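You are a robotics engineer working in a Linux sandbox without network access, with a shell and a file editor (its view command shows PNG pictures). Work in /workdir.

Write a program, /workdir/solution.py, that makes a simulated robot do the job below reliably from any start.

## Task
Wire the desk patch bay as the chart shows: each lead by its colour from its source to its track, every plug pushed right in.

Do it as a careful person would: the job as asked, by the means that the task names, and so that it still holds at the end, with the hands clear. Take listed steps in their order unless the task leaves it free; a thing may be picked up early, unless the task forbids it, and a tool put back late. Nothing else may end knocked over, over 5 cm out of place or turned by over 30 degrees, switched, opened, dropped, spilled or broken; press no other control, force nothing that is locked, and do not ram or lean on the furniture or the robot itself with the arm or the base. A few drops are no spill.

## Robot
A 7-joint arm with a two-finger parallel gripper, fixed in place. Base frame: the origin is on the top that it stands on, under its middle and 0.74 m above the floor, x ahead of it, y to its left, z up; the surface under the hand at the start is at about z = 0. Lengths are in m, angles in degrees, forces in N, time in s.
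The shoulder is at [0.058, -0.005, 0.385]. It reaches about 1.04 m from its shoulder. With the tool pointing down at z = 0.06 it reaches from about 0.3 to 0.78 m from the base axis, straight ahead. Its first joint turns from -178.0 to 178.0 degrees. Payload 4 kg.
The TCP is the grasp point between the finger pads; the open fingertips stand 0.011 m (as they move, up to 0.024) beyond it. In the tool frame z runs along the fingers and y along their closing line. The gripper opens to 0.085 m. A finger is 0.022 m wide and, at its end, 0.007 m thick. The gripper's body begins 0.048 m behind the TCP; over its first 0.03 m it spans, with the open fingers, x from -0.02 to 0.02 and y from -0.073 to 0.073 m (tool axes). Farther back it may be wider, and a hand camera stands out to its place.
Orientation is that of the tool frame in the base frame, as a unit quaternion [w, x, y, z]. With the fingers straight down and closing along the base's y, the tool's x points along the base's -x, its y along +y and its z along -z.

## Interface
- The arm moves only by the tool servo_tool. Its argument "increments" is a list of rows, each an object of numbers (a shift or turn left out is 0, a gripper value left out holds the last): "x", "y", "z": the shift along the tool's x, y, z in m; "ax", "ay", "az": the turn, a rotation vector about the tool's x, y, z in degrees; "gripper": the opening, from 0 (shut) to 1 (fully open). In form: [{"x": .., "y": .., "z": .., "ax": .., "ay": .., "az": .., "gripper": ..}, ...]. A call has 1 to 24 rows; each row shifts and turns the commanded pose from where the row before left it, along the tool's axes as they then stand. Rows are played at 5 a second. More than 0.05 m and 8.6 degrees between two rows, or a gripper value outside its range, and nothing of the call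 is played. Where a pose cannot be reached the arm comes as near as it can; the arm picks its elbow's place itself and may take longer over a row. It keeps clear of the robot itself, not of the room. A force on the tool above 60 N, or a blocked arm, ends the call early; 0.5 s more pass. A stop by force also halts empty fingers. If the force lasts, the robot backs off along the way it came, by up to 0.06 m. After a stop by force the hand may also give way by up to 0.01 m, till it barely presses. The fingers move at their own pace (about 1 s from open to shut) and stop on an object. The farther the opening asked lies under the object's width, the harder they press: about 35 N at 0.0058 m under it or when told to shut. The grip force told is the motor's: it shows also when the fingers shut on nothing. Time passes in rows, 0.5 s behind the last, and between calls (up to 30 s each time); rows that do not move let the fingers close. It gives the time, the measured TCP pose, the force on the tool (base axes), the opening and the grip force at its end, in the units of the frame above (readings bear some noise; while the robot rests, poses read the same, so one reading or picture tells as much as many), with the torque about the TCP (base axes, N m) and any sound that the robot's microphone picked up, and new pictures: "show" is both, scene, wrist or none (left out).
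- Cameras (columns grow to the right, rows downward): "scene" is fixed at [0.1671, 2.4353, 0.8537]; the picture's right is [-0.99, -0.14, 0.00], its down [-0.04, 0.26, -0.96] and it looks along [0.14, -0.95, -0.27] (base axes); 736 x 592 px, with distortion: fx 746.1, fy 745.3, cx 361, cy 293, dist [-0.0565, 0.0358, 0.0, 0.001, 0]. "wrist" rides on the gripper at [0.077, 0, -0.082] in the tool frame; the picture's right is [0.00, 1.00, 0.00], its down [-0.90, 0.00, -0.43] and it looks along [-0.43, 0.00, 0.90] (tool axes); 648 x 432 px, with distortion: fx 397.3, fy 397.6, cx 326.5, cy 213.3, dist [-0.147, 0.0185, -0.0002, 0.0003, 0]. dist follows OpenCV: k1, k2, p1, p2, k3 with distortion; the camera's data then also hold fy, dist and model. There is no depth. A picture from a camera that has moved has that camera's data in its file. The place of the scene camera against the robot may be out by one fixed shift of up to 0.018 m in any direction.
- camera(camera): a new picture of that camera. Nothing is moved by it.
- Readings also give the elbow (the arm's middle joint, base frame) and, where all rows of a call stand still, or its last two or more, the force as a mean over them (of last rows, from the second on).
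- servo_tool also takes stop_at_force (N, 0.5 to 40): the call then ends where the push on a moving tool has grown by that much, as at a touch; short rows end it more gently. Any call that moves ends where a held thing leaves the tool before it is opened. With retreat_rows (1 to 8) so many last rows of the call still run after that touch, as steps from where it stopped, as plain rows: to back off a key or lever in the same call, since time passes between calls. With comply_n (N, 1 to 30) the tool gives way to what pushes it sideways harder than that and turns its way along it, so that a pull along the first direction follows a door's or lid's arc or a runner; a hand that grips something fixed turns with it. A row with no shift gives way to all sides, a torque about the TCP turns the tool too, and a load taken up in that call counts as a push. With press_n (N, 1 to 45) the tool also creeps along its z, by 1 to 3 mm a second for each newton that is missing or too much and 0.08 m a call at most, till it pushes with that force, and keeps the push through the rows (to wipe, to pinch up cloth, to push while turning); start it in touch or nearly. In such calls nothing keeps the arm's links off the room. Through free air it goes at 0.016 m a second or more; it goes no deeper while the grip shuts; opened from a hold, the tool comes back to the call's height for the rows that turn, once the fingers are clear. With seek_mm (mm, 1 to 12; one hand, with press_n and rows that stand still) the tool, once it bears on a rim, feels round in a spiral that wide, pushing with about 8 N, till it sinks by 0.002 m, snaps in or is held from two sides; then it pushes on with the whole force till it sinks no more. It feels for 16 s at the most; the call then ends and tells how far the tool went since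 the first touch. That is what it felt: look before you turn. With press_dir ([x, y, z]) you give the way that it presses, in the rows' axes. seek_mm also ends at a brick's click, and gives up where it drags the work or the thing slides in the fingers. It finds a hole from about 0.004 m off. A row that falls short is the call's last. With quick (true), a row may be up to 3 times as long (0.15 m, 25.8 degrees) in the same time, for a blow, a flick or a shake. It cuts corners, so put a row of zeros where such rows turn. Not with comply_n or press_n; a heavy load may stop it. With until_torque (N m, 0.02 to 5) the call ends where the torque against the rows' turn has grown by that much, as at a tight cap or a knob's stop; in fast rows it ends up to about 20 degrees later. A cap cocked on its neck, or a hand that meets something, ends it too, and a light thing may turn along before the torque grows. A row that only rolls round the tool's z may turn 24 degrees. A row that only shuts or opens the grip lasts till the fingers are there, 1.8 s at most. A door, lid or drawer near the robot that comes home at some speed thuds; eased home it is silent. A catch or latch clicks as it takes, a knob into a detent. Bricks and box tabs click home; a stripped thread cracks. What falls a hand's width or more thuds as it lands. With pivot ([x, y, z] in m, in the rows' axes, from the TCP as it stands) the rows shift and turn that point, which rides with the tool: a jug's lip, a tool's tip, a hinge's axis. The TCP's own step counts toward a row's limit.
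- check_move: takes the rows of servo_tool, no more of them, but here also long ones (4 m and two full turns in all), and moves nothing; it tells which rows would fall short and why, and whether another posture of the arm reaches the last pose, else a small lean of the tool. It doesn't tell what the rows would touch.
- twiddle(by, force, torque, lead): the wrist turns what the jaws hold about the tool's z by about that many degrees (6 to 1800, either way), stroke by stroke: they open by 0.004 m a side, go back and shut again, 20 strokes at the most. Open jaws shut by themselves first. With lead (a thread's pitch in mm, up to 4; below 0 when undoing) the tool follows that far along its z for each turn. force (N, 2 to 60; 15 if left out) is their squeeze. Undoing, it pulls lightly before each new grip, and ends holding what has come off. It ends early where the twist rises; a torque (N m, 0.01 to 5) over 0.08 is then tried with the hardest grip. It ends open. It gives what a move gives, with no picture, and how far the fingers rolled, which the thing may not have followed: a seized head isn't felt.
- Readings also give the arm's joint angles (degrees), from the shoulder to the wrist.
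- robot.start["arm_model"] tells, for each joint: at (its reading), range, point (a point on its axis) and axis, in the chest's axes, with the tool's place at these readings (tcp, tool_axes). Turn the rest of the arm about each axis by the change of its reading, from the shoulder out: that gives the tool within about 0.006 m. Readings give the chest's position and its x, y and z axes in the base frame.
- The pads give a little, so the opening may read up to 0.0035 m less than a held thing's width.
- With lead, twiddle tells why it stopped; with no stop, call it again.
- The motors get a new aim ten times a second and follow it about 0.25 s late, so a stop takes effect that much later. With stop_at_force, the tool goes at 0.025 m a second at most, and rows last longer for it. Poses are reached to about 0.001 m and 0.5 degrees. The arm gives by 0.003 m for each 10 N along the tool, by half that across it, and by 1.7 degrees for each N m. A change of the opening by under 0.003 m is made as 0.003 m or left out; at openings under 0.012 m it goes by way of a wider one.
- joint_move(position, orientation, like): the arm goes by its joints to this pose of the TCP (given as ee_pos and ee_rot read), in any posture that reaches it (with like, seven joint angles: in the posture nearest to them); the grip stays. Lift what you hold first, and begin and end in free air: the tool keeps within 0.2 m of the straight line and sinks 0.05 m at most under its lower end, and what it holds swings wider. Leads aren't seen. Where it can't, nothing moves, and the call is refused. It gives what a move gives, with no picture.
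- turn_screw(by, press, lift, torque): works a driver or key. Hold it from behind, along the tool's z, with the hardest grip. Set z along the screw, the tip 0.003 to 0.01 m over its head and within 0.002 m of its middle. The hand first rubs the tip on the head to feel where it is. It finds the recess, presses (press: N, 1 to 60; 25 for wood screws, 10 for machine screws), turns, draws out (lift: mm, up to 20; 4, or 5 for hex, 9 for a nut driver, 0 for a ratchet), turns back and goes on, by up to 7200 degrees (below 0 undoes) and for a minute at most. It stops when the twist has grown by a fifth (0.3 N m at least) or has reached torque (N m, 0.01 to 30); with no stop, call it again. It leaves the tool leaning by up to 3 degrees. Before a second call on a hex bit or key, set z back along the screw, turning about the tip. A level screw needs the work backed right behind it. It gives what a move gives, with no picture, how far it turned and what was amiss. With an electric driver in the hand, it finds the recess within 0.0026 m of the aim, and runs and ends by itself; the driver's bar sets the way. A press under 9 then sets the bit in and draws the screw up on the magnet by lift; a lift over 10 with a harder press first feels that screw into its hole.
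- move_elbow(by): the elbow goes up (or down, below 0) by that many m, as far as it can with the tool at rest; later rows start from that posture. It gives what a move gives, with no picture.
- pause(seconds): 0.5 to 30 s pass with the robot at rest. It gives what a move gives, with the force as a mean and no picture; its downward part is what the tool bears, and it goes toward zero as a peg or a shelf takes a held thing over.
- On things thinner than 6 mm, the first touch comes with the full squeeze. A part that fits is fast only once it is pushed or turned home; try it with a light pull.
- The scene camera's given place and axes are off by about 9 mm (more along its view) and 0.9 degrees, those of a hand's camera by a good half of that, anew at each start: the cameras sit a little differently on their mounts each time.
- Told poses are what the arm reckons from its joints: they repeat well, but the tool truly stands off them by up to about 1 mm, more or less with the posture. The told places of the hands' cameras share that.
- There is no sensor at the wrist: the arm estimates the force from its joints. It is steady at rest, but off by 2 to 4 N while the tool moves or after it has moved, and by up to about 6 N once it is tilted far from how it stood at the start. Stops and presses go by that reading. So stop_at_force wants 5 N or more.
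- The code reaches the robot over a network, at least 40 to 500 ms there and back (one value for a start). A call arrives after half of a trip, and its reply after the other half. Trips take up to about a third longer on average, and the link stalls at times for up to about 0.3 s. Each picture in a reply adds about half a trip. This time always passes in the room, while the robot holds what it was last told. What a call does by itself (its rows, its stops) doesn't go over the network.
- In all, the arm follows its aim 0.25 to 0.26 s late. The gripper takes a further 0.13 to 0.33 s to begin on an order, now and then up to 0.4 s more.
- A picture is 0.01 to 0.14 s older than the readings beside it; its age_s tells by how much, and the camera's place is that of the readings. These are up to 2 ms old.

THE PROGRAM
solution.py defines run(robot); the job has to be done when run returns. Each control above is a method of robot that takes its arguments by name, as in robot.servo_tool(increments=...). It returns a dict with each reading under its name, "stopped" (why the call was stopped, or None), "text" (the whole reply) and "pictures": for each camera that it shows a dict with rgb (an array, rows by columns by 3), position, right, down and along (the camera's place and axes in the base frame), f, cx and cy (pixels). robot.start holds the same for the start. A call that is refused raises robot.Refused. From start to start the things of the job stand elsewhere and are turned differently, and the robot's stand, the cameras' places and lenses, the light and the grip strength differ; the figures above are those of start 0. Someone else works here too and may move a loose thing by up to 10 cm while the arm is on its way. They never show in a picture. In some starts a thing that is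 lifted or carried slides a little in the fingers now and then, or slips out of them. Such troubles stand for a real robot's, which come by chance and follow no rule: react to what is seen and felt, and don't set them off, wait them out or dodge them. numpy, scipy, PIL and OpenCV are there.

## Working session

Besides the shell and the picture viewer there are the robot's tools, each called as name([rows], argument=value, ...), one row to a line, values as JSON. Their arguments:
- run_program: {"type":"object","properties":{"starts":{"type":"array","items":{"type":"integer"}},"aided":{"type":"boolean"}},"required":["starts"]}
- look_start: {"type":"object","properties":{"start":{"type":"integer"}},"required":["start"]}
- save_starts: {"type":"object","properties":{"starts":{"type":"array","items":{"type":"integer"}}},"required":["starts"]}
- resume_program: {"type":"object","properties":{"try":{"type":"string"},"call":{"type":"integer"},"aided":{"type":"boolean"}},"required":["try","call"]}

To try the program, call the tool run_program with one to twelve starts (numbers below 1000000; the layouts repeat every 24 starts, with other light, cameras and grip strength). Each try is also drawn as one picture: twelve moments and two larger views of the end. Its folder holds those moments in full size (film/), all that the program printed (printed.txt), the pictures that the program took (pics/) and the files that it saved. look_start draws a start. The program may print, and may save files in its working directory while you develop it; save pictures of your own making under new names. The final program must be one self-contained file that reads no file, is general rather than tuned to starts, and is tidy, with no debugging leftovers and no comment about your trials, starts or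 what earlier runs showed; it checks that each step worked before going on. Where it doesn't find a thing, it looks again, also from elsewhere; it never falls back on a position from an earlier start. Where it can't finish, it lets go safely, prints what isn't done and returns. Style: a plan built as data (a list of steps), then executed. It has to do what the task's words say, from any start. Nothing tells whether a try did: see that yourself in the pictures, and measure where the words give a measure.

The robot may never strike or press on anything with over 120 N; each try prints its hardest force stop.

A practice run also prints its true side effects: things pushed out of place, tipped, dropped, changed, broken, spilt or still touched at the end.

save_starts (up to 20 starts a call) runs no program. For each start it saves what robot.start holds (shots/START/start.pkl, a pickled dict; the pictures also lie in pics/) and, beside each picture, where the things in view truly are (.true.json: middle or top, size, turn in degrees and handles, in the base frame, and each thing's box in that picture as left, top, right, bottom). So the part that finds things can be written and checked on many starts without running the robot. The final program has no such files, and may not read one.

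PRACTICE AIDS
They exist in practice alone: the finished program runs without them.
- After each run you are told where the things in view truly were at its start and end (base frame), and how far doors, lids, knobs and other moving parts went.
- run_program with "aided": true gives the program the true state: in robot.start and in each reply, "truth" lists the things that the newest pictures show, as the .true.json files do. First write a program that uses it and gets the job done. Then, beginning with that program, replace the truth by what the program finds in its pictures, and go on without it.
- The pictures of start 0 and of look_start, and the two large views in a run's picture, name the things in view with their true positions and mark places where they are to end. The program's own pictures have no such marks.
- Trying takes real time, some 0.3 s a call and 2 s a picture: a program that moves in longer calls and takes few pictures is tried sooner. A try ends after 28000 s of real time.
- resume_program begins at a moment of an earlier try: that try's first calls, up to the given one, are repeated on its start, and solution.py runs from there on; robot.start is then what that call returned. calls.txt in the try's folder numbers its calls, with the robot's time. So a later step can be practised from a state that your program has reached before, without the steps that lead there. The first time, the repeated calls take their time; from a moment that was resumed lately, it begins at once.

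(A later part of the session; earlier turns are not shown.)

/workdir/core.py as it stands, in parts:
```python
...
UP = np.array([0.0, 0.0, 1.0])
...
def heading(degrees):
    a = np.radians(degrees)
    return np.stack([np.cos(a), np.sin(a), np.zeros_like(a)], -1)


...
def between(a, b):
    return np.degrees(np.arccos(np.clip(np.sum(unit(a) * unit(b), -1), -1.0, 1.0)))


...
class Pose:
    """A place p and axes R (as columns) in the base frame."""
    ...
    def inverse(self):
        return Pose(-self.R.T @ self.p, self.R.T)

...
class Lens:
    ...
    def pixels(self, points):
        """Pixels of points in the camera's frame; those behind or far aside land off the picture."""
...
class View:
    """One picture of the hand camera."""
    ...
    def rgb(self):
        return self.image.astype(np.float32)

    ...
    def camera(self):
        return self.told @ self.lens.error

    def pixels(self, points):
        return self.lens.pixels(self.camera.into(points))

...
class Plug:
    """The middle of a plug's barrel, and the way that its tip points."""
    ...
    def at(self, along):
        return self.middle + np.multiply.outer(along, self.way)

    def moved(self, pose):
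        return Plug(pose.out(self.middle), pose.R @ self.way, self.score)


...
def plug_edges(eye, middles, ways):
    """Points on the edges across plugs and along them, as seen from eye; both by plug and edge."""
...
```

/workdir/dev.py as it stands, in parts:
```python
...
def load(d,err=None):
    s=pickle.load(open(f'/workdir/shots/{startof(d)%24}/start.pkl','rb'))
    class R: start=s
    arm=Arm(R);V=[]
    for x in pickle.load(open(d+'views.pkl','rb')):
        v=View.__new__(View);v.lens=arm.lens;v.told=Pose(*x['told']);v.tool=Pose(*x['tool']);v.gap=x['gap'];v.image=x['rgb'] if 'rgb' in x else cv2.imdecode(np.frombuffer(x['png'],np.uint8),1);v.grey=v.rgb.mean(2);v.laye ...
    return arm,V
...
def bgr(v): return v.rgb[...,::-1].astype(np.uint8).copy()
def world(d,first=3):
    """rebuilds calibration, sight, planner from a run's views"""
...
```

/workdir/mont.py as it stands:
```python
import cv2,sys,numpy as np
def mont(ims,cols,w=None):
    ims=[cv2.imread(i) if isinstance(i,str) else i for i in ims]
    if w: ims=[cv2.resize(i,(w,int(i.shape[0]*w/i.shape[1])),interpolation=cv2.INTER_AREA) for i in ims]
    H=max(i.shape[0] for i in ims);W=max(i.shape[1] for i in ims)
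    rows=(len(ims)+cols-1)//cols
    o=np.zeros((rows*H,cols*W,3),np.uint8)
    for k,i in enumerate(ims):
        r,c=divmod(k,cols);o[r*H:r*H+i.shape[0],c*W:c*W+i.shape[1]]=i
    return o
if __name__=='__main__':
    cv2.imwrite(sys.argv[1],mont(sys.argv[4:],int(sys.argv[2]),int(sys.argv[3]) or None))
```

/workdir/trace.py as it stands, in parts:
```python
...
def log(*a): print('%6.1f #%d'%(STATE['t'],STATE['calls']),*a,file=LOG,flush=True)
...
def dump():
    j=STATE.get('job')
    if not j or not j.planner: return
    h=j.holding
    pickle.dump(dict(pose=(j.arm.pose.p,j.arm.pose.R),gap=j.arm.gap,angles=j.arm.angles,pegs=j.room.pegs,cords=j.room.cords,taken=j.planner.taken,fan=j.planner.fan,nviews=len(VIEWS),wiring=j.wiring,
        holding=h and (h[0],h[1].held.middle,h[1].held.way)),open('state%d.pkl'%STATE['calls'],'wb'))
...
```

View /workdir/v/a.png

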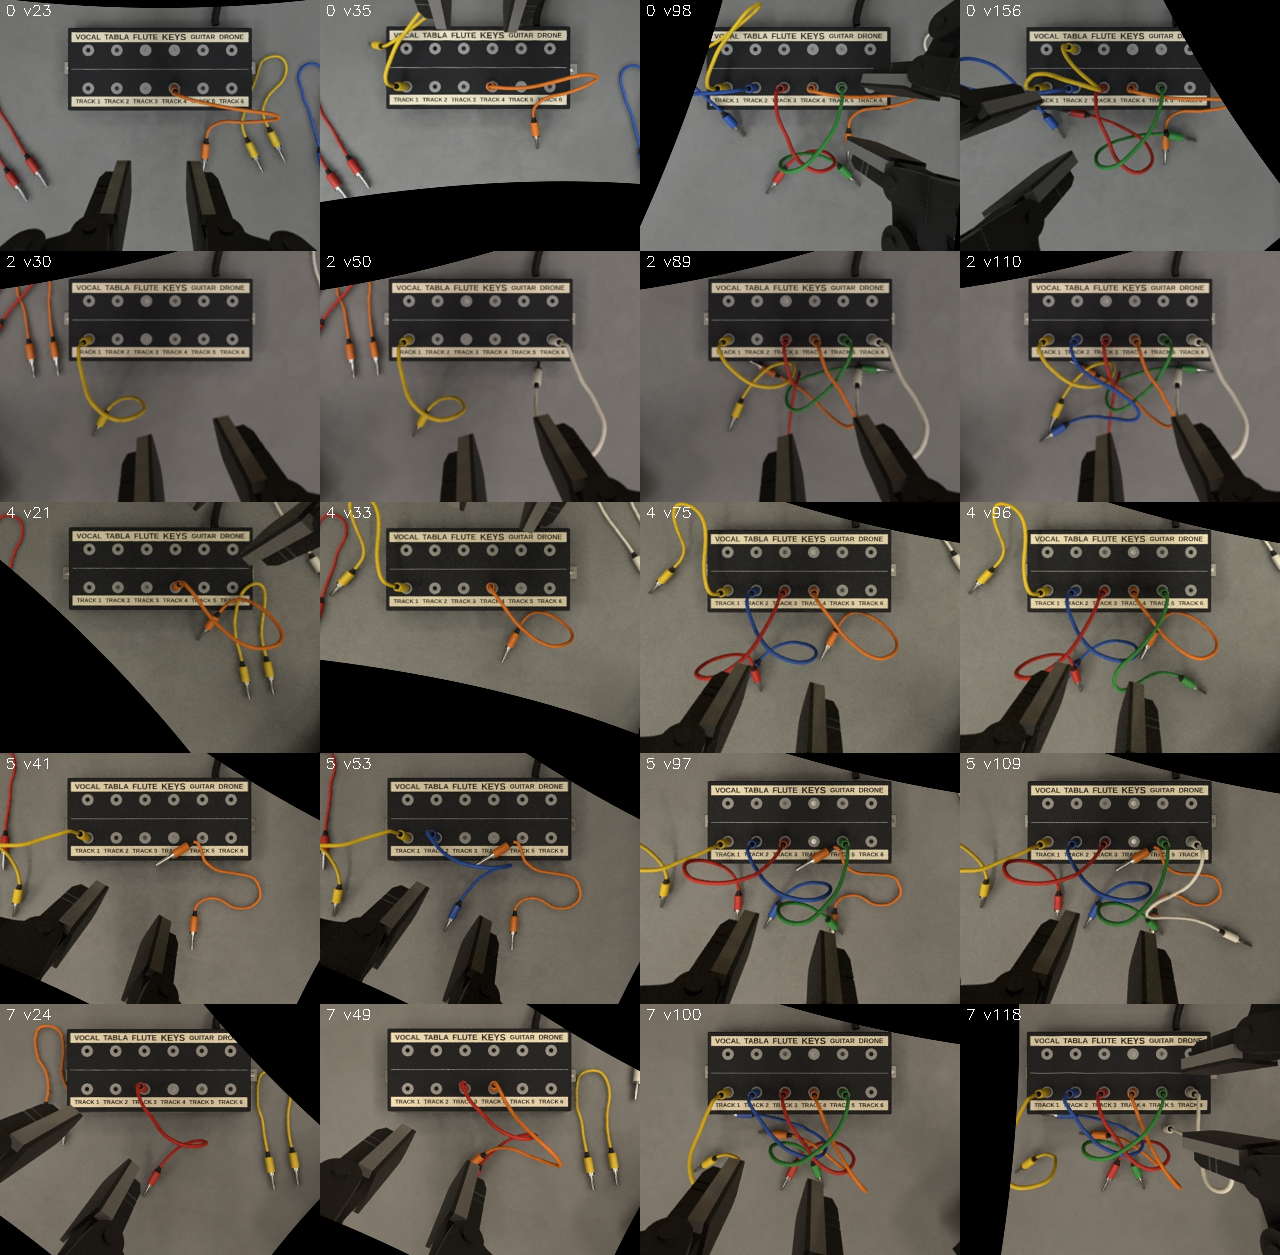

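```bash
cd /workdir; grep -E '^ *[0-9.]+ #(6[0-9]|7[0-9]|8[0-3]) ' runs/022_start0/log.txt | grep -v view | cut -c1-190; echo; grep -E '^ *[0-9.]+ #(12[0-9]|13[0-9]|14[0-9]|15[0-2]) ' runs/022_start5/log.txt | grep -v view | cut -c1-170; echo;  grep -E '^ *[0-9.]+ #(11[5-9]|12[0-9]) ' runs/022_start2/log.txt | grep -v view | cut -c1-170
```

```text
 109.5 #63 in hand Plug([-0.0022 -0.001   0.0239] [0.88 0.02 0.47] 4.26) 0.0132 
 128.8 #69 > insert [0, 3] [0. 1. 0.] 
 129.6 #70 in hand Plug([-0.002   0.0003  0.0237] [0.91 0.01 0.41] 4.30) 0.0127 
 131.7 #72 in hand Plug([-0.0021  0.0009  0.0232] [ 0.92 -0.    0.39] 4.63) 0.0127 
 135.9 #76 STOP stopped in row 4: the force on the tool changed by as much as was aske [0.4554, -0.1999, 0.1001] [0.3, 0.8, -2.2]
 147.6 #77 STOP stopped in row 10: the arm was blocked (forearm on something outside); [0.456, -0.2002, 0.0783] [-0.4, 1.4, -1.0]
 147.6 #77 pressed (10,) [ 0.456  -0.2002  0.0783] [-0.4  1.4 -1. ] 0.0127
 149.6 #79 STOP stopped in row 3: the arm was blocked (forearm on something outside);  [0.456, -0.2002, 0.0782] [-0.2, 1.2, -0.3]
 149.6 #79 pressed (np.float64(11.7),) [ 0.456  -0.2002  0.0782] [-0.2  1.2 -0.3] 0.0127
 151.5 #81 STOP stopped in row 3: the arm was blocked (forearm on something outside);  [0.456, -0.2002, 0.0782] [-0.7, 1.4, -0.7]
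 151.5 #81 pressed (np.float64(20.7),) [ 0.456  -0.2002  0.0782] [-0.7  1.4 -0.7] 0.0127
 153.4 #83 proud 8.6 []

 214.5 #120 proud 21.0 [0.072]
 221.5 #125 pressed (np.float64(18.2),) [0.5245 0.1221 0.1189] [-4.   2.  17.7] 0.0131
 224.8 #127 pressed (np.float64(30.2),) [0.5235 0.1211 0.0789] [-3.   0.7  6.9] 0.0128
 227.6 #130 proud 3.8 [0.064]
 234.8 #135 pressed (np.float64(25.0),) [0.5262 0.1195 0.07  ] [-4.4 -3.  22.8] 0.0083
 238.1 #137 pressed (np.float64(42.0),) [0.5265 0.1194 0.0698] [-8.3 -4.  42.3] 0.009
 242.6 #142 proud 3.8 []
 250.5 #147 pressed (np.float64(30.5),) [0.5269 0.1203 0.0702] [-4.5 -2.9 27.9] 0.009
 253.8 #149 pressed (np.float64(44.5),) [0.5265 0.1197 0.07  ] [-6.7 -1.2 43.8] 0.0058
 255.3 #150 STOP stopped in row 2: the held thing left the tool; the commanded pose is  [0.5241, 0.1181, 0.0703] [-0.1, -0.2, 1.5]
 257.3 #152 proud 2.4 []
 257.3 #152 ! insert the plug did not go home
 257.3 #152 > put_down 

 208.4 #117 proud 11.0 [0.062]
 215.9 #122 pressed (np.float64(17.7),) [ 0.4191 -0.0077  0.1111] [-1.9  2.3 17.2] 0.0084
 220.0 #124 pressed (np.float64(29.7),) [ 0.4192 -0.0079  0.0996] [-6.7  2.5 28.1] 0.017
 222.6 #125 STOP stopped in row 2: the held thing left the tool; the commanded pose is  [0.4176, -0.008, 0.1006] [1.3, 0.4, -0.5]
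 224.9 #127 proud 0.6 [0.052]
```

```bash
cd /workdir; grep -E '^ *[0-9.]+ #(23[0-9]|24[0-3]) ' runs/022_start4/log.txt | grep -v view | cut -c1-170 | tail -8; echo; grep -E '^ *[0-9.]+ #(59[0-9]) ' runs/022_start7/log.txt | grep -v view | cut -c1-170 | tail -8; echo;  grep -E '^ *[0-9.]+ #(48[0-9]) ' runs/022_start0/log.txt | cut -c1-170 | tail -8; grep -h 'in hand' runs/022*/log.txt | awk '{print $(NF)}' | head -0; python3 - <<'E'
import re,glob,numpy as np
for f in sorted(glob.glob('/workdir/runs/022*/log.txt')):
    a=None;o=[]
    for l in open(f):
        m=re.search(r'> take \w+ Grip\( a(\d+)',l)
        if m: a=int(m[1]);first=True
        m=re.search(r'in hand Plug\(\[(.*?)\] \[(.*?)\]',l)
        if m:
            w=list(map(float,m[2].split()));ang=np.degrees(np.arctan2(w[0],w[2]))
            o.append((' | %d:'%a if first else '')+' %d'%ang);first=False
    print(''.join(o)[:330])
E
```

```text
 409.7 #232 found red [([-0.341, -0.055, -0.037], -19), ([-0.298, -0.067, -0.037], -18)]
 409.7 #232 rests [(26.6, -8), (48.0, 0), (41.9, -14), (45.8, 8), (41.1, -22), (49.0, 18), (26.0, -32)] 0.5s
 409.7 #232 > take red Grip( a60 c0.8 Plug([0.6847 0.343  0.0084] [-0.45  0.89 -0.1 ] 0.86)) [V52, V53] [Pose([0.687 0.338 0.088] z[-0.19  0.36 -0.91])] 
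 424.5 #236 checked Plug([0.6851 0.3429 0.0077] [-0.47  0.88 -0.07] 0.93) err [ 0.5 -2.5  0.9] tilt 86/90
 427.1 #238 checked Plug([0.6856 0.343  0.008 ] [-0.46  0.88 -0.08] 0.95) err [ 1.  -2.5  1. ] tilt 85/90
 434.2 #243 in hand Plug([-0.0034 -0.0007  0.0234] [ 0.91 -0.01  0.41] 4.01) 0.0128 err [ 0.3 -1.3 -0.5] tilt 91/90
 434.2 #243 ! first_end there is no way to track 3
 434.2 #243 > put_down 

1063.6 #592 checked Plug([ 0.2802 -0.1377  0.0111] [-0.5   0.84  0.22] 0.90) err [-0.8 -0.7  4.7] tilt 102/96
1066.1 #594 checked Plug([ 0.2803 -0.1354  0.0082] [-0.47  0.88 -0.09] 0.67) err [-0.3  2.2 -1.9] tilt 84/96
1072.7 #599 in hand Plug([-0.0032  0.0003  0.0201] [ 0.96 -0.    0.3 ] 3.81) 0.0132 err [-0.   1.6  2.1] tilt 97/95
1072.7 #599 ! first_end there is no way to track 6
1072.7 #599 > put_down 

 896.7 #481 rests [(11.1, 15), (10.3, 22), (14.1, 8), (11.4, 30), (22.9, 0), (15.8, 40), (21.1, -10)] 0.6s
 896.7 #481 > take white Grip( a30 c2.5 Plug([ 0.1512 -0.1244  0.0089] [-0.71  0.69 -0.13] 0.86)) [V103, V104] [Pose([ 0.165 -0.138  0.085] z[-0.57  0.56 -0.61])] 
 911.4 #485 view 105 [ 0.2  -0.17  0.2 ]
 911.4 #485 checked Plug([ 0.1511 -0.1243  0.0087] [-0.69  0.71 -0.12] 0.88) err [-1.2  0.2  0.3] tilt 83/90
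 913.8 #487 view 106 [ 0.18 -0.15  0.16]
 913.8 #487 checked Plug([ 0.1505 -0.1232  0.0081] [-0.57  0.81 -0.09] 0.66) err [-0.4  2.6  0.1] tilt 84/90
 916.1 #489 ! take the fingers came down on something
 916.1 #489 > put_down 
 | 55: 61 65 67 | 60: 62 64 | 35: 38 50 47 | 30: 36 44 42 | 50: 53 56 | 50: 55 55 | 60: 62 70 73 | 60: 59 60 61
 | 55: 58 59 | 45: 49 48
 | 60: 64 69 71
 | 45: 53 53 | 40: 45 45 | 45: 52 54 | 45: 51 53 | 50: 56 65 64 | 45: 50 56 58
 | 60: 61 65 63 | 60: 63 67 | 45: 51 58 58 | 60: 65 | 45: 51 56 55 | 45: 52 52 | 45: 51 53 65 66
 | 45: 36 42 42 | 40: 45 50 51 | 45: 52 52 | 45: 50 55 57 | 55: 59 62 63 | 45: 47 47
 | 45: 51 54 | 40: 42 50 53 30 38 40 | 45: 53 56 58 56 58 | 45: 53 53 41 42 | 45: 50 50 | 60: 72 | 45: 46 47 | 60: 58 58
```

```bash
cd /workdir; cat > t17.py <<'E'
from dev import *
import sys
def pdir(t):
    s=np.sin(np.radians(t['tilt']));return heading(np.float64(t['yaw']-90))*s-UP*np.cos(np.radians(t['tilt']))
DATA=[]
for d in sorted(glob.glob('runs/%s_*/'%sys.argv[1])):
    try: arm,V,room,sight,pl=world(d)
    except Exception as e: print(d,e);continue
    C,H=pickle.load(open(d+'cords.pkl','rb'))
    for i,c,m,w,T in H:
        v=V[i];p=Plug(m,w).moved(v.tool)
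        T=[t for t in T if np.linalg.norm(p.at(.012)-t['centre'])<.012]
        if not T: continue
        t=T[0];e=(p.at(.012)-t['centre'])@v.tool.R
        fr=np.array([w,np.cross(w,[0,1,0]),[0,1,0]])
        side=v.tool.R@fr[1]
        tilt=between(p.way,-UP)
        DATA.append((d,i,c,m,w,t,v.tool.p,v.tool.R,v.camera.p,v.camera.R,v.image,arm.lens))
        print(d[9:-1],i,c[0],'ang %d'%np.degrees(np.arctan2(w[0],w[2])),'tilt %d/%d'%(tilt,t['tilt']),(fr@e*1000).round(1),end=' ;; ' if len(DATA)%2 else '\n')
pickle.dump(DATA,open('v/held.pkl','wb'))
E
python3 t17.py 022 | cut -c1-150 | head -40; python3 -c "
import pickle;D=pickle.load(open('/workdir/v/held.pkl','rb'));print(len(D),D[5][5])"
```

```text
start0 32 y ang 62 tilt 90/90 [ 0.4  1.  -1. ] ;; start0 33 y ang 64 tilt 1/1 [ 0.3 -0.9 -0.6]
start0 44 b ang 39 tilt 88/90 [ 1.1 -0.5 -1.2] ;; start0 45 b ang 50 tilt 11/5 [ 0.7 -0.9 -0.3]
start0 46 b ang 47 tilt 2/7 [0.6 1.7 0.6] ;; start0 74 r ang 36 tilt 88/88 [-1.  -0.2  0.1]
start0 75 r ang 44 tilt 7/5 [0.5 1.1 1.2] ;; start0 76 r ang 43 tilt 1/3 [0.1 2.3 1.1]
start0 95 g ang 53 tilt 88/90 [-0.2  1.  -0.6] ;; start0 96 g ang 56 tilt 2/2 [-0.3  0.6  0.9]
start0 152 y ang 55 tilt 58/57 [-1.1  0.4 -0. ] ;; start0 153 y ang 55 tilt 1/1 [-0.1  1.6  0.2]
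start0 168 g ang 62 tilt 68/66 [ 0.4 -0.5 -1.2] ;; start0 169 g ang 70 tilt 7/2 [ 0.9 -5.4  0.2]
start0 170 g ang 73 tilt 2/10 [ 2.1 -6.   1. ] ;; start0 180 b ang 59 tilt 57/56 [ 0.8 -1.4 -1.3]
start0 181 b ang 60 tilt 1/1 [-0.3 -0.7  0.4] ;; start0 182 b ang 61 tilt 0/3 [-0.1 -1.   0.4]
start1 17 y ang 58 tilt 90/90 [-1.1  1.2  0.8] ;; start1 18 y ang 59 tilt 1/2 [-0.2  0.2 -0.3]
start1 37 w ang 49 tilt 93/90 [-0.1  0.9 -1.3] ;; start1 38 w ang 48 tilt 1/3 [ 0.5 -0.1 -0.4]
runs/022_start10/ 'NoneType' object is not subscriptable
start2 26 y ang 53 tilt 92/90 [ 0.6 -0.6 -0.5] ;; start2 27 y ang 53 tilt 0/2 [-1.   0.2  1.6]
start2 47 w ang 44 tilt 91/89 [0.4 1.4 0.7] ;; start2 48 w ang 44 tilt 0/2 [-1.2  1.   0.6]
start2 59 g ang 52 tilt 90/90 [-0.6  1.2 -0.4] ;; start2 60 g ang 54 tilt 2/1 [-0.4  0.4  0.9]
start2 84 r ang 56 tilt 90/90 [-1.5  0.8 -0.4] ;; start2 85 r ang 65 tilt 9/3 [ 0.  -3.1  1.3]
start2 86 r ang 64 tilt 1/6 [-0.3 -1.5  1.1] ;; start2 106 b ang 50 tilt 92/90 [-1.7  1.1 -0.7]
start2 107 b ang 56 tilt 6/4 [-1.   1.2  0.5] ;; start2 108 b ang 58 tilt 1/3 [-0.5  1.6  0.6]
start4 17 o ang 61 tilt 89/90 [-1.5  1.3 -0.9] ;; start4 18 o ang 64 tilt 3/3 [-0.7  1.5 -0.4]
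start4 19 o ang 63 tilt 1/1 [-0.7  1.5 -0.2] ;; start4 30 y ang 64 tilt 91/90 [-0.9  0.1 -1.2]
start4 31 y ang 67 tilt 2/1 [-0.6 -0.7 -1.5] ;; start4 42 b ang 51 tilt 89/90 [ 0.1  1.  -1.1]
start4 43 b ang 58 tilt 7/4 [-0.6 -0.5  1.2] ;; start4 44 b ang 58 tilt 0/3 [-1.   0.1  0.8]
start4 56 r ang 65 tilt 91/90 [-1.3  0.5 -0.3] ;; start4 70 r ang 52 tilt 92/90 [-1.8  0.2  0.8]
start4 71 r ang 56 tilt 4/1 [-1.2 -0.   1. ] ;; start4 72 r ang 55 tilt 1/4 [-0.8  0.3  1.8]
start4 92 g ang 52 tilt 92/90 [-1.9  0.6 -0.2] ;; start4 93 g ang 52 tilt 0/2 [-0.2  1.1  1.4]
start4 105 w ang 51 tilt 90/90 [-0.6  0.5 -0.9] ;; start4 106 w ang 53 tilt 2/4 [-0.2  1.3 -0.7]
start4 107 w ang 66 tilt 13/11 [ 1.2 -3.7  1.6] ;; start4 108 w ang 66 tilt 0/2 [ 0.7 -3.8  1.4]
start5 25 o ang 36 tilt 78/77 [0.3 1.3 0.3] ;; start5 26 o ang 42 tilt 5/1 [-0.2  0.3 -1. ]
start5 27 o ang 43 tilt 0/7 [ 0.   0.8 -0.2] ;; start5 37 y ang 45 tilt 91/90 [-0.1  0.1  0.8]
start5 38 y ang 50 tilt 4/5 [-1.   1.3 -0.3] ;; start5 39 y ang 51 tilt 0/0 [-0.7 -0.2 -0.3]
start5 50 b ang 52 tilt 91/90 [-0.7  0.2  0.5] ;; start5 51 b ang 52 tilt 0/1 [-0.4 -0.3 -0.3]
start5 70 r ang 49 tilt 89/90 [-0.7  0.6  0.6] ;; start5 71 r ang 55 tilt 5/4 [-0.9 -0.5 -0.3]
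start5 72 r ang 57 tilt 1/2 [-0.9 -1.3  0.5] ;; start5 92 g ang 59 tilt 90/90 [-0.1 -0.7  0.3]
start5 93 g ang 62 tilt 3/3 [-0.1 -1.9 -0.4] ;; start5 94 g ang 63 tilt 0/1 [ 0.1 -1.7 -0.3]
start5 106 w ang 48 tilt 91/89 [-0.6  0.4  0.3] ;; start5 107 w ang 47 tilt 0/1 [-0.4 -1.   0. ]
start7 20 r ang 51 tilt 88/90 [ 0.5  0.1 -0.4] ;; start7 21 r ang 54 tilt 2/2 [-0.4  1.   0. ]
start7 41 o ang 42 tilt 89/90 [ 1.1 -0.2  0.5] ;; start7 42 o ang 50 tilt 8/1 [-0.4 -0.5  1.1]
start7 43 o ang 53 tilt 2/7 [ 0.5 -1.   1.2] ;; start7 44 o ang 30 tilt 23/23 [0.2 0.9 0.7]
start7 45 o ang 38 tilt 7/1 [0.7 2.9 1.1] ;; start7 46 o ang 40 tilt 2/7 [0.5 2.6 0.6]
start7 58 y ang 53 tilt 91/90 [ 0.8 -0.2  0.8] ;; start7 59 y ang 56 tilt 3/1 [-0.5 -0.1  0.4]
92 {'name': 'red plug', 'centre': [0.787, 0.086, 0.067], 'size': [0.013, 0.013, 0.073], 'yaw': 85.0, 'tilt': 88, 'foot_top_z': [0.059, 0.074]}
```

```bash
cd /workdir; cat > t18.py <<'E'
from dev import *
D=pickle.load(open('v/held.pkl','rb'))
def mk(x):
    d,i,c,m,w,t,tp,tR,cp,cR,img,lens=x
    v=View.__new__(View);v.lens=lens;v.tool=Pose(tp,tR);v.told=Pose(cp,cR)@lens.error.inverse();v.image=img;v.layers={};v.grey=v.rgb.mean(2)
    return v
if __name__=='__main__':
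  ims=[]
  for x in D:
    if (x[0][9:-1],x[1]) in (('start0',44),('start0',45),('start0',46),('start7',41),('start7',42),('start2',84),('start2',85),('start0',169)):
        v=mk(x);p=Plug(x[3],x[4]).moved(v.tool);r,s=plug_edges(v.camera.p,p.middle[None],p.way[None])
        im=cv2.resize(bgr(v)[135:365,285:365],None,fx=4,fy=4,interpolation=cv2.INTER_CUBIC)
        im=np.uint8(255*(im/255)**.7)
        for q in np.concatenate([r[0][:,[0,3,6]].reshape(-1,3),s[0][:,[0,6]].reshape(-1,3)]): cv2.circle(im,tuple(np.int32((v.pixels(q)+.5-[285,135])*4)),2,(255,0,255),-1)
        ims.append(im[::1])
  cv2.imwrite('v/a.png',cv2.resize(mont(ims,8),None,fx=.6,fy=.6,interpolation=cv2.INTER_AREA))
E
python3 t18.py
```

```text
(no output)
```

View /workdir/v/a.png

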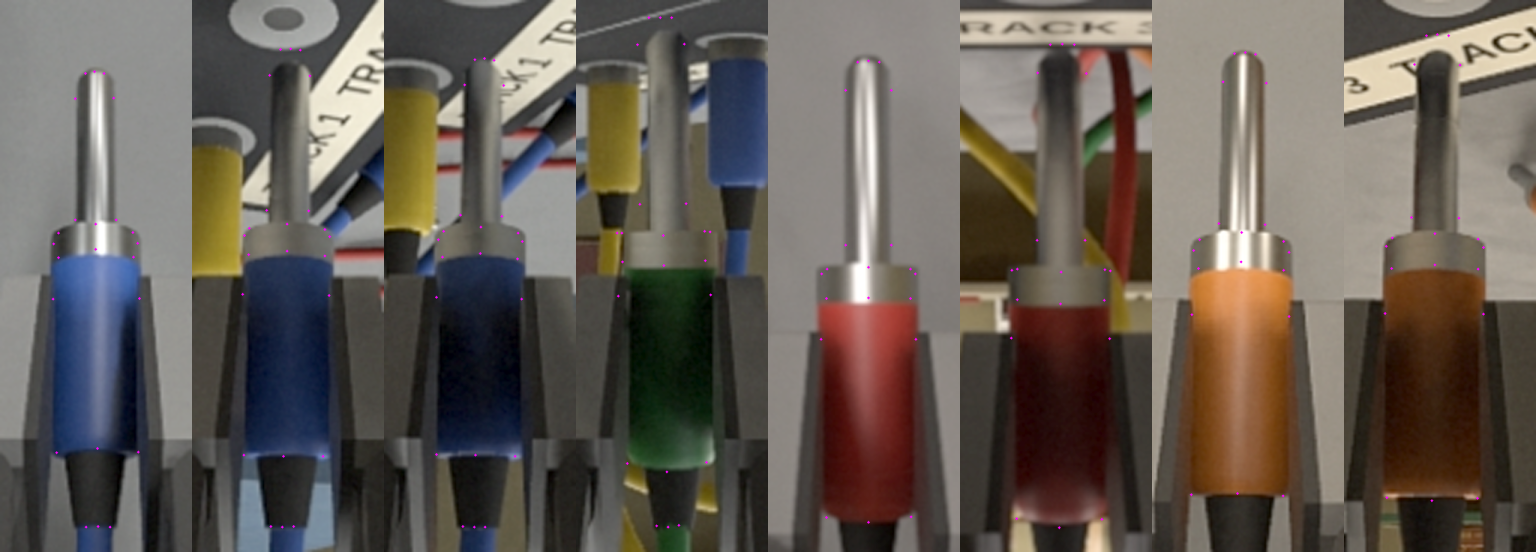

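```bash
cd /workdir && wc -l src/*.py && cat build.sh && cat src/a_geom.py src/b_arm.py
```

```text
  212 src/a_geom.py
  196 src/b_arm.py
  136 src/c_bay.py
   58 src/d_chart.py
  297 src/e_sight.py
  174 src/g_room.py
  329 src/h_plan.py
  416 src/i_job.py
 1818 total
#!/bin/bash
# usage: build.sh [extra files]  -> solution.py
cat src/[a-y]_*.py > core.py
cat core.py "$@" > solution.py
python3 -m py_compile solution.py
"""Wires the desk patch bay as its chart shows, with the hand camera alone."""
import itertools

import cv2
import numpy as np
from scipy import ndimage
from scipy.optimize import least_squares, linear_sum_assignment
from scipy.spatial import cKDTree
from scipy.spatial.transform import Rotation

UP = np.array([0.0, 0.0, 1.0])


# ---------------------------------------------------------------- geometry

def unit(v):
    v = np.asarray(v, float)
    return v / np.maximum(np.linalg.norm(v, axis=-1, keepdims=True), 1e-12)


def flat(v):
    return np.asarray(v, float) * [1.0, 1.0, 0.0]


def heading(degrees):
    a = np.radians(degrees)
    return np.stack([np.cos(a), np.sin(a), np.zeros_like(a)], -1)


def bearing(v):
    return np.degrees(np.arctan2(v[..., 1], v[..., 0]))


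def wrap(degrees):
    return (degrees + 180.0) % 360.0 - 180.0


def between(a, b):
    return np.degrees(np.arccos(np.clip(np.sum(unit(a) * unit(b), -1), -1.0, 1.0)))


def turn(axis, degrees):
    return Rotation.from_rotvec(unit(axis) * np.radians(degrees)).as_matrix()


def axes(z, x_hint):
    """Rotation matrices with the given z and with x as near to x_hint as it can be."""
    z = unit(z)
    x = unit(x_hint - z * np.sum(z * x_hint, -1, keepdims=True))
    z = np.broadcast_to(z, x.shape)
    return np.stack([x, np.cross(z, x), z], -1)


class Pose:
    """A place p and axes R (as columns) in the base frame."""

    def __init__(self, p, R):
        self.p, self.R = np.asarray(p, float), np.asarray(R, float)

    def __matmul__(self, other):
        return Pose(self.p + self.R @ other.p, self.R @ other.R)

    def __add__(self, shift):
        return Pose(self.p + shift, self.R)

    def inverse(self):
        return Pose(-self.R.T @ self.p, self.R.T)

    def out(self, points):
        return np.asarray(points, float) @ self.R.T + self.p

    def into(self, points):
        return (np.asarray(points, float) - self.p) @ self.R

    def angle_to(self, other):
        return np.degrees(np.arccos(np.clip((np.sum(self.R * other.R) - 1) / 2, -1.0, 1.0)))

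    def toward(self, other, step, angle):
        """Evenly spaced poses from here (left out) to other, at most step and angle apart."""
        count = int(max(1, np.ceil(np.linalg.norm(other.p - self.p) / step),
                        np.ceil(self.angle_to(other) / angle)))
        parts = np.arange(1, count + 1)[:, None] / count
        spins = Rotation.from_rotvec(parts * Rotation.from_matrix(self.R.T @ other.R).as_rotvec())
        return [Pose(self.p + t * (other.p - self.p), self.R @ r)
                for t, r in zip(parts, spins.as_matrix())]


def along_path(poses, step, angle):
    """The poses of a path, its first included, filled in to the given spacing."""
    return [poses[0]] + [p for a, b in zip(poses, poses[1:]) for p in a.toward(b, step, angle)]


def stacked(poses):
    return np.array([q.p for q in poses]), np.array([q.R for q in poses])


class Box:
    def __init__(self, low, high, pose=None):
        low, high = np.array(low, float), np.array(high, float)
        self.middle, self.half = (low + high) / 2, np.abs(high - low) / 2
        self.pose = pose or Pose(np.zeros(3), np.eye(3))

    def distance(self, points):
        over = np.abs(self.pose.into(points) - self.middle) - self.half
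        return np.linalg.norm(np.maximum(over, 0), axis=-1) + np.minimum(over.max(-1), 0)

    def edges(self, spacing):
        """Points along the twelve edges."""
        ticks = [np.linspace(-1, 1, int(np.ceil(2 * h / spacing)) + 1) for h in self.half]
        grid = np.array(list(itertools.product(*ticks)))
        grid = grid[(np.abs(grid) == 1).sum(1) >= 2]
        return self.pose.out(self.middle + grid * self.half)

    def hides(self, eye, points):
        """Whether the box lies on the way from eye to each of the points."""
        start = self.pose.into(eye) - self.middle
        way = self.pose.into(points) - self.middle - start
        way = np.where(np.abs(way) < 1e-9, 1e-9, way)
        a, b = (-self.half - start) / way, (self.half - start) / way
        near, far = np.minimum(a, b).max(-1), np.maximum(a, b).min(-1)
        return (near < far) & (far > 0) & (near < 1)


# ---------------------------------------------------------------- pictures

class Lens:
    """The hand camera: its optics, and how it truly sits against its told place."""

    def __init__(self, picture, tool):
        self.focal = np.array([picture["f"], picture.get("fy", picture["f"])], float)
        self.centre = np.array([picture["cx"], picture["cy"]], float)
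        self.dist = np.array(picture.get("dist", np.zeros(5)), float)
        self.size = np.array(picture["rgb"].shape[1::-1])
        self.told_mount = tool.inverse() @ self.told(picture)
        self.error = Pose(np.zeros(3), np.eye(3))

    @staticmethod
    def told(picture):
        R = np.column_stack([picture["right"], picture["down"], picture["along"]])
        return Pose(picture["position"], Rotation.from_matrix(R).as_matrix())

    @property
    def mount(self):
        return self.told_mount @ self.error

    def pixels(self, points):
        """Pixels of points in the camera's frame; those behind or far aside land off the picture."""
        depth = np.maximum(points[..., 2], 1e-4)
        x, y = points[..., 0] / depth, points[..., 1] / depth
        r2 = x * x + y * y
        k1, k2, p1, p2, k3 = self.dist
        gain = 1 + r2 * (k1 + r2 * (k2 + r2 * k3))
        bent = np.stack([x * gain + 2 * p1 * x * y + p2 * (r2 + 2 * x * x),
                         y * gain + p1 * (r2 + 2 * y * y) + 2 * p2 * x * y], -1)
        return np.where(r2[..., None] < 3.0, bent * self.focal + self.centre, -1e3)

    def rays(self, pixels):
        """Directions in the camera's frame, scaled to a depth of one."""
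        pixels = np.asarray(pixels, float)
        matrix = np.diag([*self.focal, 1.0])
        matrix[:2, 2] = self.centre
        xy = cv2.undistortPointsIter(pixels.reshape(-1, 1, 2), matrix, self.dist, None, None,
                                     (cv2.TERM_CRITERIA_COUNT, 20, 0)).reshape(pixels.shape)
        return np.concatenate([xy, np.ones_like(xy[..., :1])], -1)

    def holds(self, pixels, border=0):
        return np.all((pixels >= border) & (pixels <= self.size - 1 - border), -1)


def sample(image, pixels):
    """The image's values at any array of pixels, interpolated."""
    pixels = np.asarray(pixels, np.float32)
    rows = pixels.reshape(-1, pixels.shape[-2] if pixels.ndim > 2 else 1, 2)
    parts = [cv2.remap(image, rows[i:i + 30000], None, cv2.INTER_LINEAR)
             for i in range(0, len(rows), 30000)]
    return np.concatenate(parts).reshape(pixels.shape[:-1] + image.shape[2:])


class View:
    """One picture of the hand camera."""

    def __init__(self, lens, picture, tool, gap):
        self.lens, self.tool, self.gap = lens, tool, gap
        self.told = lens.told(picture)
        self.image = np.array(picture["rgb"], np.uint8)
        self.grey = self.rgb.mean(2)
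        self.layers = {}

    @property
    def rgb(self):
        return self.image.astype(np.float32)

    @property
    def camera(self):
        return self.told @ self.lens.error

    def pixels(self, points):
        return self.lens.pixels(self.camera.into(points))

    def rays(self, pixels):
        return self.lens.rays(pixels) @ self.camera.R.T

    def on_level(self, pixels, z):
        eye, rays = self.camera.p, self.rays(pixels)
        return eye + rays * (z - eye[2]) / np.minimum(rays[..., 2:], -1e-3)


def level_grid(frame, xs, ys, z=0.0):
    """A grid of points in a frame's x-y plane, with rows along y."""
    x, y = np.meshgrid(xs, ys)
    return frame.out(np.stack([x, y, np.full_like(x, z)], -1))


# ---------------------------------------------------------------- the robot

FULL_GAP = 0.085
PAD_HALF = 0.011
PAD_END = 0.025


class Halted(Exception):
    """A step did not work; it may be tried again."""


def hand_boxes(gap):
    """The hand's shape in the tool frame at an opening, the two pads first."""
    g = gap / 2
    end = PAD_END - 0.057 * (1 - np.sqrt(1 - ((g - 0.006) / 0.057) ** 2))
    back = end - PAD_END
    sides = [((-PAD_HALF, g, end - 0.037), (PAD_HALF, g + 0.007, end)),
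             ((-0.009, g + 0.007, end - 0.04), (0.009, g + 0.013, end - 0.006)),
             ((-0.015, g, back - 0.036), (0.015, g + 0.031, back - 0.013)),
             ((-0.019, g, -0.078), (0.019, 0.062 + g / 4, back - 0.036))]
    boxes = [Box(np.multiply(low, (1, s, 1)), np.multiply(high, (1, s, 1)))
             for low, high in sides for s in (1, -1)]
    camera = Pose((0.08, 0, -0.092), turn((0, 1, 0), -25.5))
    return boxes + [Box((-0.019, -0.043, -0.1), (0.019, 0.043, -0.048)),
                    Box((-0.056, -0.018, -0.121), (-0.03, 0.018, -0.082)),
                    Box((-0.016, -0.022, -0.021), (0.016, 0.022, 0.019), camera),
                    Box((-0.06, -0.008, -0.005), (0, 0.008, 0.005), camera),
                    Box((0.03, -0.05, -0.166), (0.079, 0.05, -0.141)),
                    Box((-0.038, -0.026, -0.26), (0.038, 0.026, -0.1)),
                    Box((-0.026, -0.038, -0.26), (0.026, 0.038, -0.1)),
                    Box((-0.046, -0.046, -0.355), (0.046, 0.046, -0.26))]


class Joints:
    """A close model of the arm: a ball joint, an elbow and another ball joint."""

    SWIVELS = np.arange(-60.0, 61.0, 10.0)

    def __init__(self, start):
        model = start["arm_model"]
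        points = np.array(model["point"]) + start["chest position"]
        tcp = np.array(model["tcp"]) + start["chest position"]
        self.shoulder = np.append(points[0, :2], points[1, 2])
        self.upper, self.lower, self.hand = (
            np.linalg.norm(a - b) for a, b in
            ((points[3], points[1]), (points[5], points[3]), (tcp, points[5])))
        self.low, self.high = np.array(model["range"], float).T

    def solve(self, p, R):
        """Joint angles by pose, elbow swivel and wrist flip, and the reach to spare by pose."""
        span = p - self.hand * R[:, :, 2] - self.shoulder
        length = np.linalg.norm(span, axis=1)
        spare = self.upper + self.lower - length
        line = unit(span)
        length = np.clip(length, self.upper - self.lower + 1e-3, self.upper + self.lower - 1e-4)
        ahead = (self.upper ** 2 - self.lower ** 2 + length ** 2) / (2 * length)
        above = unit(UP - line * line[:, 2:])
        swivel = np.radians(self.SWIVELS)[None, :, None]
        aside = above[:, None] * np.cos(swivel) + np.cross(line, above)[:, None] * np.sin(swivel)
        elbow = (line * ahead[:, None])[:, None] + aside * np.sqrt(
            self.upper ** 2 - ahead ** 2)[:, None, None]
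        upper, lower = unit(elbow), unit((line * length[:, None])[:, None] - elbow)
        hinge = unit(np.cross(upper, lower))
        lean = np.where(np.sum(flat(upper) * np.cross(hinge, UP), -1) < 0, -1.0, 1.0)
        q1 = bearing(upper * lean[..., None])
        q2 = lean * between(upper, UP)
        pivot = heading(q1 + 90)
        q3 = np.degrees(np.arctan2(np.sum(np.cross(hinge, pivot) * upper, -1),
                                   np.sum(hinge * pivot, -1)))
        forearm = np.stack([np.cross(hinge, lower), hinge, lower], -2)
        wrist = forearm @ (R * [-1.0, -1.0, 1.0])[:, None]
        q5 = -np.degrees(np.arctan2(wrist[..., 1, 2], wrist[..., 0, 2]))
        q6 = np.degrees(np.arccos(np.clip(wrist[..., 2, 2], -1, 1)))
        q7 = -np.degrees(np.arctan2(wrist[..., 2, 1], -wrist[..., 2, 0]))
        arm = [q1, q2, q3, between(upper, lower)]
        return np.stack([np.stack(arm + [q5, q6, q7], -1),
                         np.stack(arm + [wrap(q5 + 180), -q6, wrap(q7 + 180)], -1)], 2), spare

    def ease(self, p, R):
        """How comfortably each pose is reached, in degrees to spare; below zero it is not."""
        q, spare = self.solve(p, R)
        slack = np.minimum(q - self.low, self.high - q)[..., 0, [1, 3, 5]].min(-1)
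        slack = (slack - np.maximum(np.abs(self.SWIVELS) - 30, 0) / 3).max(1)
        return np.minimum(slack - 3, (spare - 0.008) * 1000)

    def costs(self, p, R):
        """The joint angles and their cost, by pose, swivel and flip; 100 or more is out of reach."""
        q, spare = self.solve(p, R)
        slack = np.minimum(q - self.low, self.high - q)
        stretch = np.maximum(1 - spare / 0.06, 0) ** 2 + 100.0 * (spare < 0.008)
        return q, (np.sum(np.maximum(1 - slack / [40, 20, 40, 15, 60, 20, 60], 0) ** 2, -1)
                   + (self.SWIVELS[:, None] / 60) ** 2 + stretch[:, None, None]
                   + 100.0 * (slack.min(-1) < 2))

    def strain(self, p, R, flipped=None):
        """By pose: the cost of its best posture, with a little more for a flip of the wrist."""
        cost = self.costs(p, R)[1].min(1)
        if flipped is not None:
            cost[:, int(not flipped)] += 1.0
        return cost.min(1)

    def postures(self, path):
        """Postures at a path's first pose from which the joints can follow it, the best first."""
        q, cost = self.costs(*stacked(along_path(path, 0.03, 8)))
        q, cost = q.reshape(len(q), -1, 7), cost.reshape(len(q), -1)
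        cost = np.where(cost < 100, cost / 4, cost)
        total = cost[-1]
        for i in range(len(q) - 2, -1, -1):
            jump = np.abs(q[i][:, None] - q[i + 1][None])[..., 3:].max(-1)
            total = cost[i] + np.min(total + (jump / 45) ** 2 + 100.0 * (jump > 75), 1)
        order = [k for k in np.argsort(total + 3 * cost[0]) if total[k] < 100]
        firsts = {k % 2: k for k in reversed(order)}
        return [q[0, k] for k in sorted(firsts.values(), key=order.index)]


class Arm:
    """Moves the tool by poses in the base frame, and takes the hand camera's pictures."""

    def __init__(self, robot):
        self.robot = robot
        self.note(robot.start)
        self.joints = Joints(robot.start)
        self.lens = Lens(robot.start["pictures"]["wrist"], self.pose)

    def note(self, reply):
        w, x, y, z = reply["ee_rot"]
        self.pose = Pose(reply["ee_pos"], Rotation.from_quat([x, y, z, w]).as_matrix())
        self.gap = reply["finger_gap"]
        self.force = np.array(reply["wrist_force"], float)
        self.angles = np.array(reply["joint angles"], float)
        return reply

    @staticmethod
    def rows(poses):
        rows = []
        for a, b in zip(poses, poses[1:]):
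            step = a.inverse() @ b
            values = [*step.p, *Rotation.from_matrix(step.R).as_rotvec(degrees=True)]
            rows.append(dict(zip(("x", "y", "z", "ax", "ay", "az"), map(float, values))))
        return rows

    def servo(self, rows, **options):
        return self.note(self.robot.servo_tool(increments=rows, **options))

    def follow(self, path, step=0.04, angle=8.0, **options):
        """Goes through the poses; returns why it was stopped, or None."""
        rows = self.rows(along_path([self.pose, *path], step, angle))
        for i in range(0, len(rows), 24):
            stopped = self.servo(rows[i:i + 24], **options)["stopped"]
            if stopped:
                return stopped
        return None

    def move(self, path, **options):
        stopped = self.follow(path, **options)
        if stopped:
            raise Halted(f"a move was stopped: {stopped}")

    def shift(self, by, step=0.01, **options):
        """Shifts the commanded pose, which under load is not the measured one."""
        return self.follow([self.pose + by], step, **options)

    def can_follow(self, path):
        poses = along_path([self.pose, *path], 0.5, 90)
        while len(poses) > 25:
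            detours = [a.angle_to(b) + 200 * np.linalg.norm(a.p - b.p) for a, b in zip(poses, poses[2:])]
            del poses[1 + int(np.argmin(detours))]
        try:
            return "every row is in reach" in self.robot.check_move(increments=self.rows(poses))["text"]
        except self.robot.Refused:
            return False

    def swing(self, pose, posture):
        """Goes by the joints to a pose in a posture."""
        x, y, z, w = Rotation.from_matrix(pose.R).as_quat().tolist()
        like = np.clip(posture, self.joints.low, self.joints.high).tolist()
        try:
            self.note(self.robot.joint_move(position=pose.p.tolist(), orientation=[w, x, y, z],
                                            like=like))
        except self.robot.Refused:
            return False
        return True

    def open_to(self, gap):
        return self.servo([{"gripper": float(np.clip(gap / FULL_GAP, 0, 1))}])

    def look(self, wait=1):
        reply = self.servo([{"x": 0.0}] * wait, show="wrist")
        return View(self.lens, reply["pictures"]["wrist"], self.pose, self.gap)

    def aimed(self, eye, target, up):
        """The tool's pose that puts the camera at eye, on target, with up at the picture's top."""
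        down, left, along = axes(np.subtract(target, eye), -np.asarray(up, float)).T
        return Pose(eye, np.column_stack([-left, down, along])) @ self.lens.mount.inverse()
```

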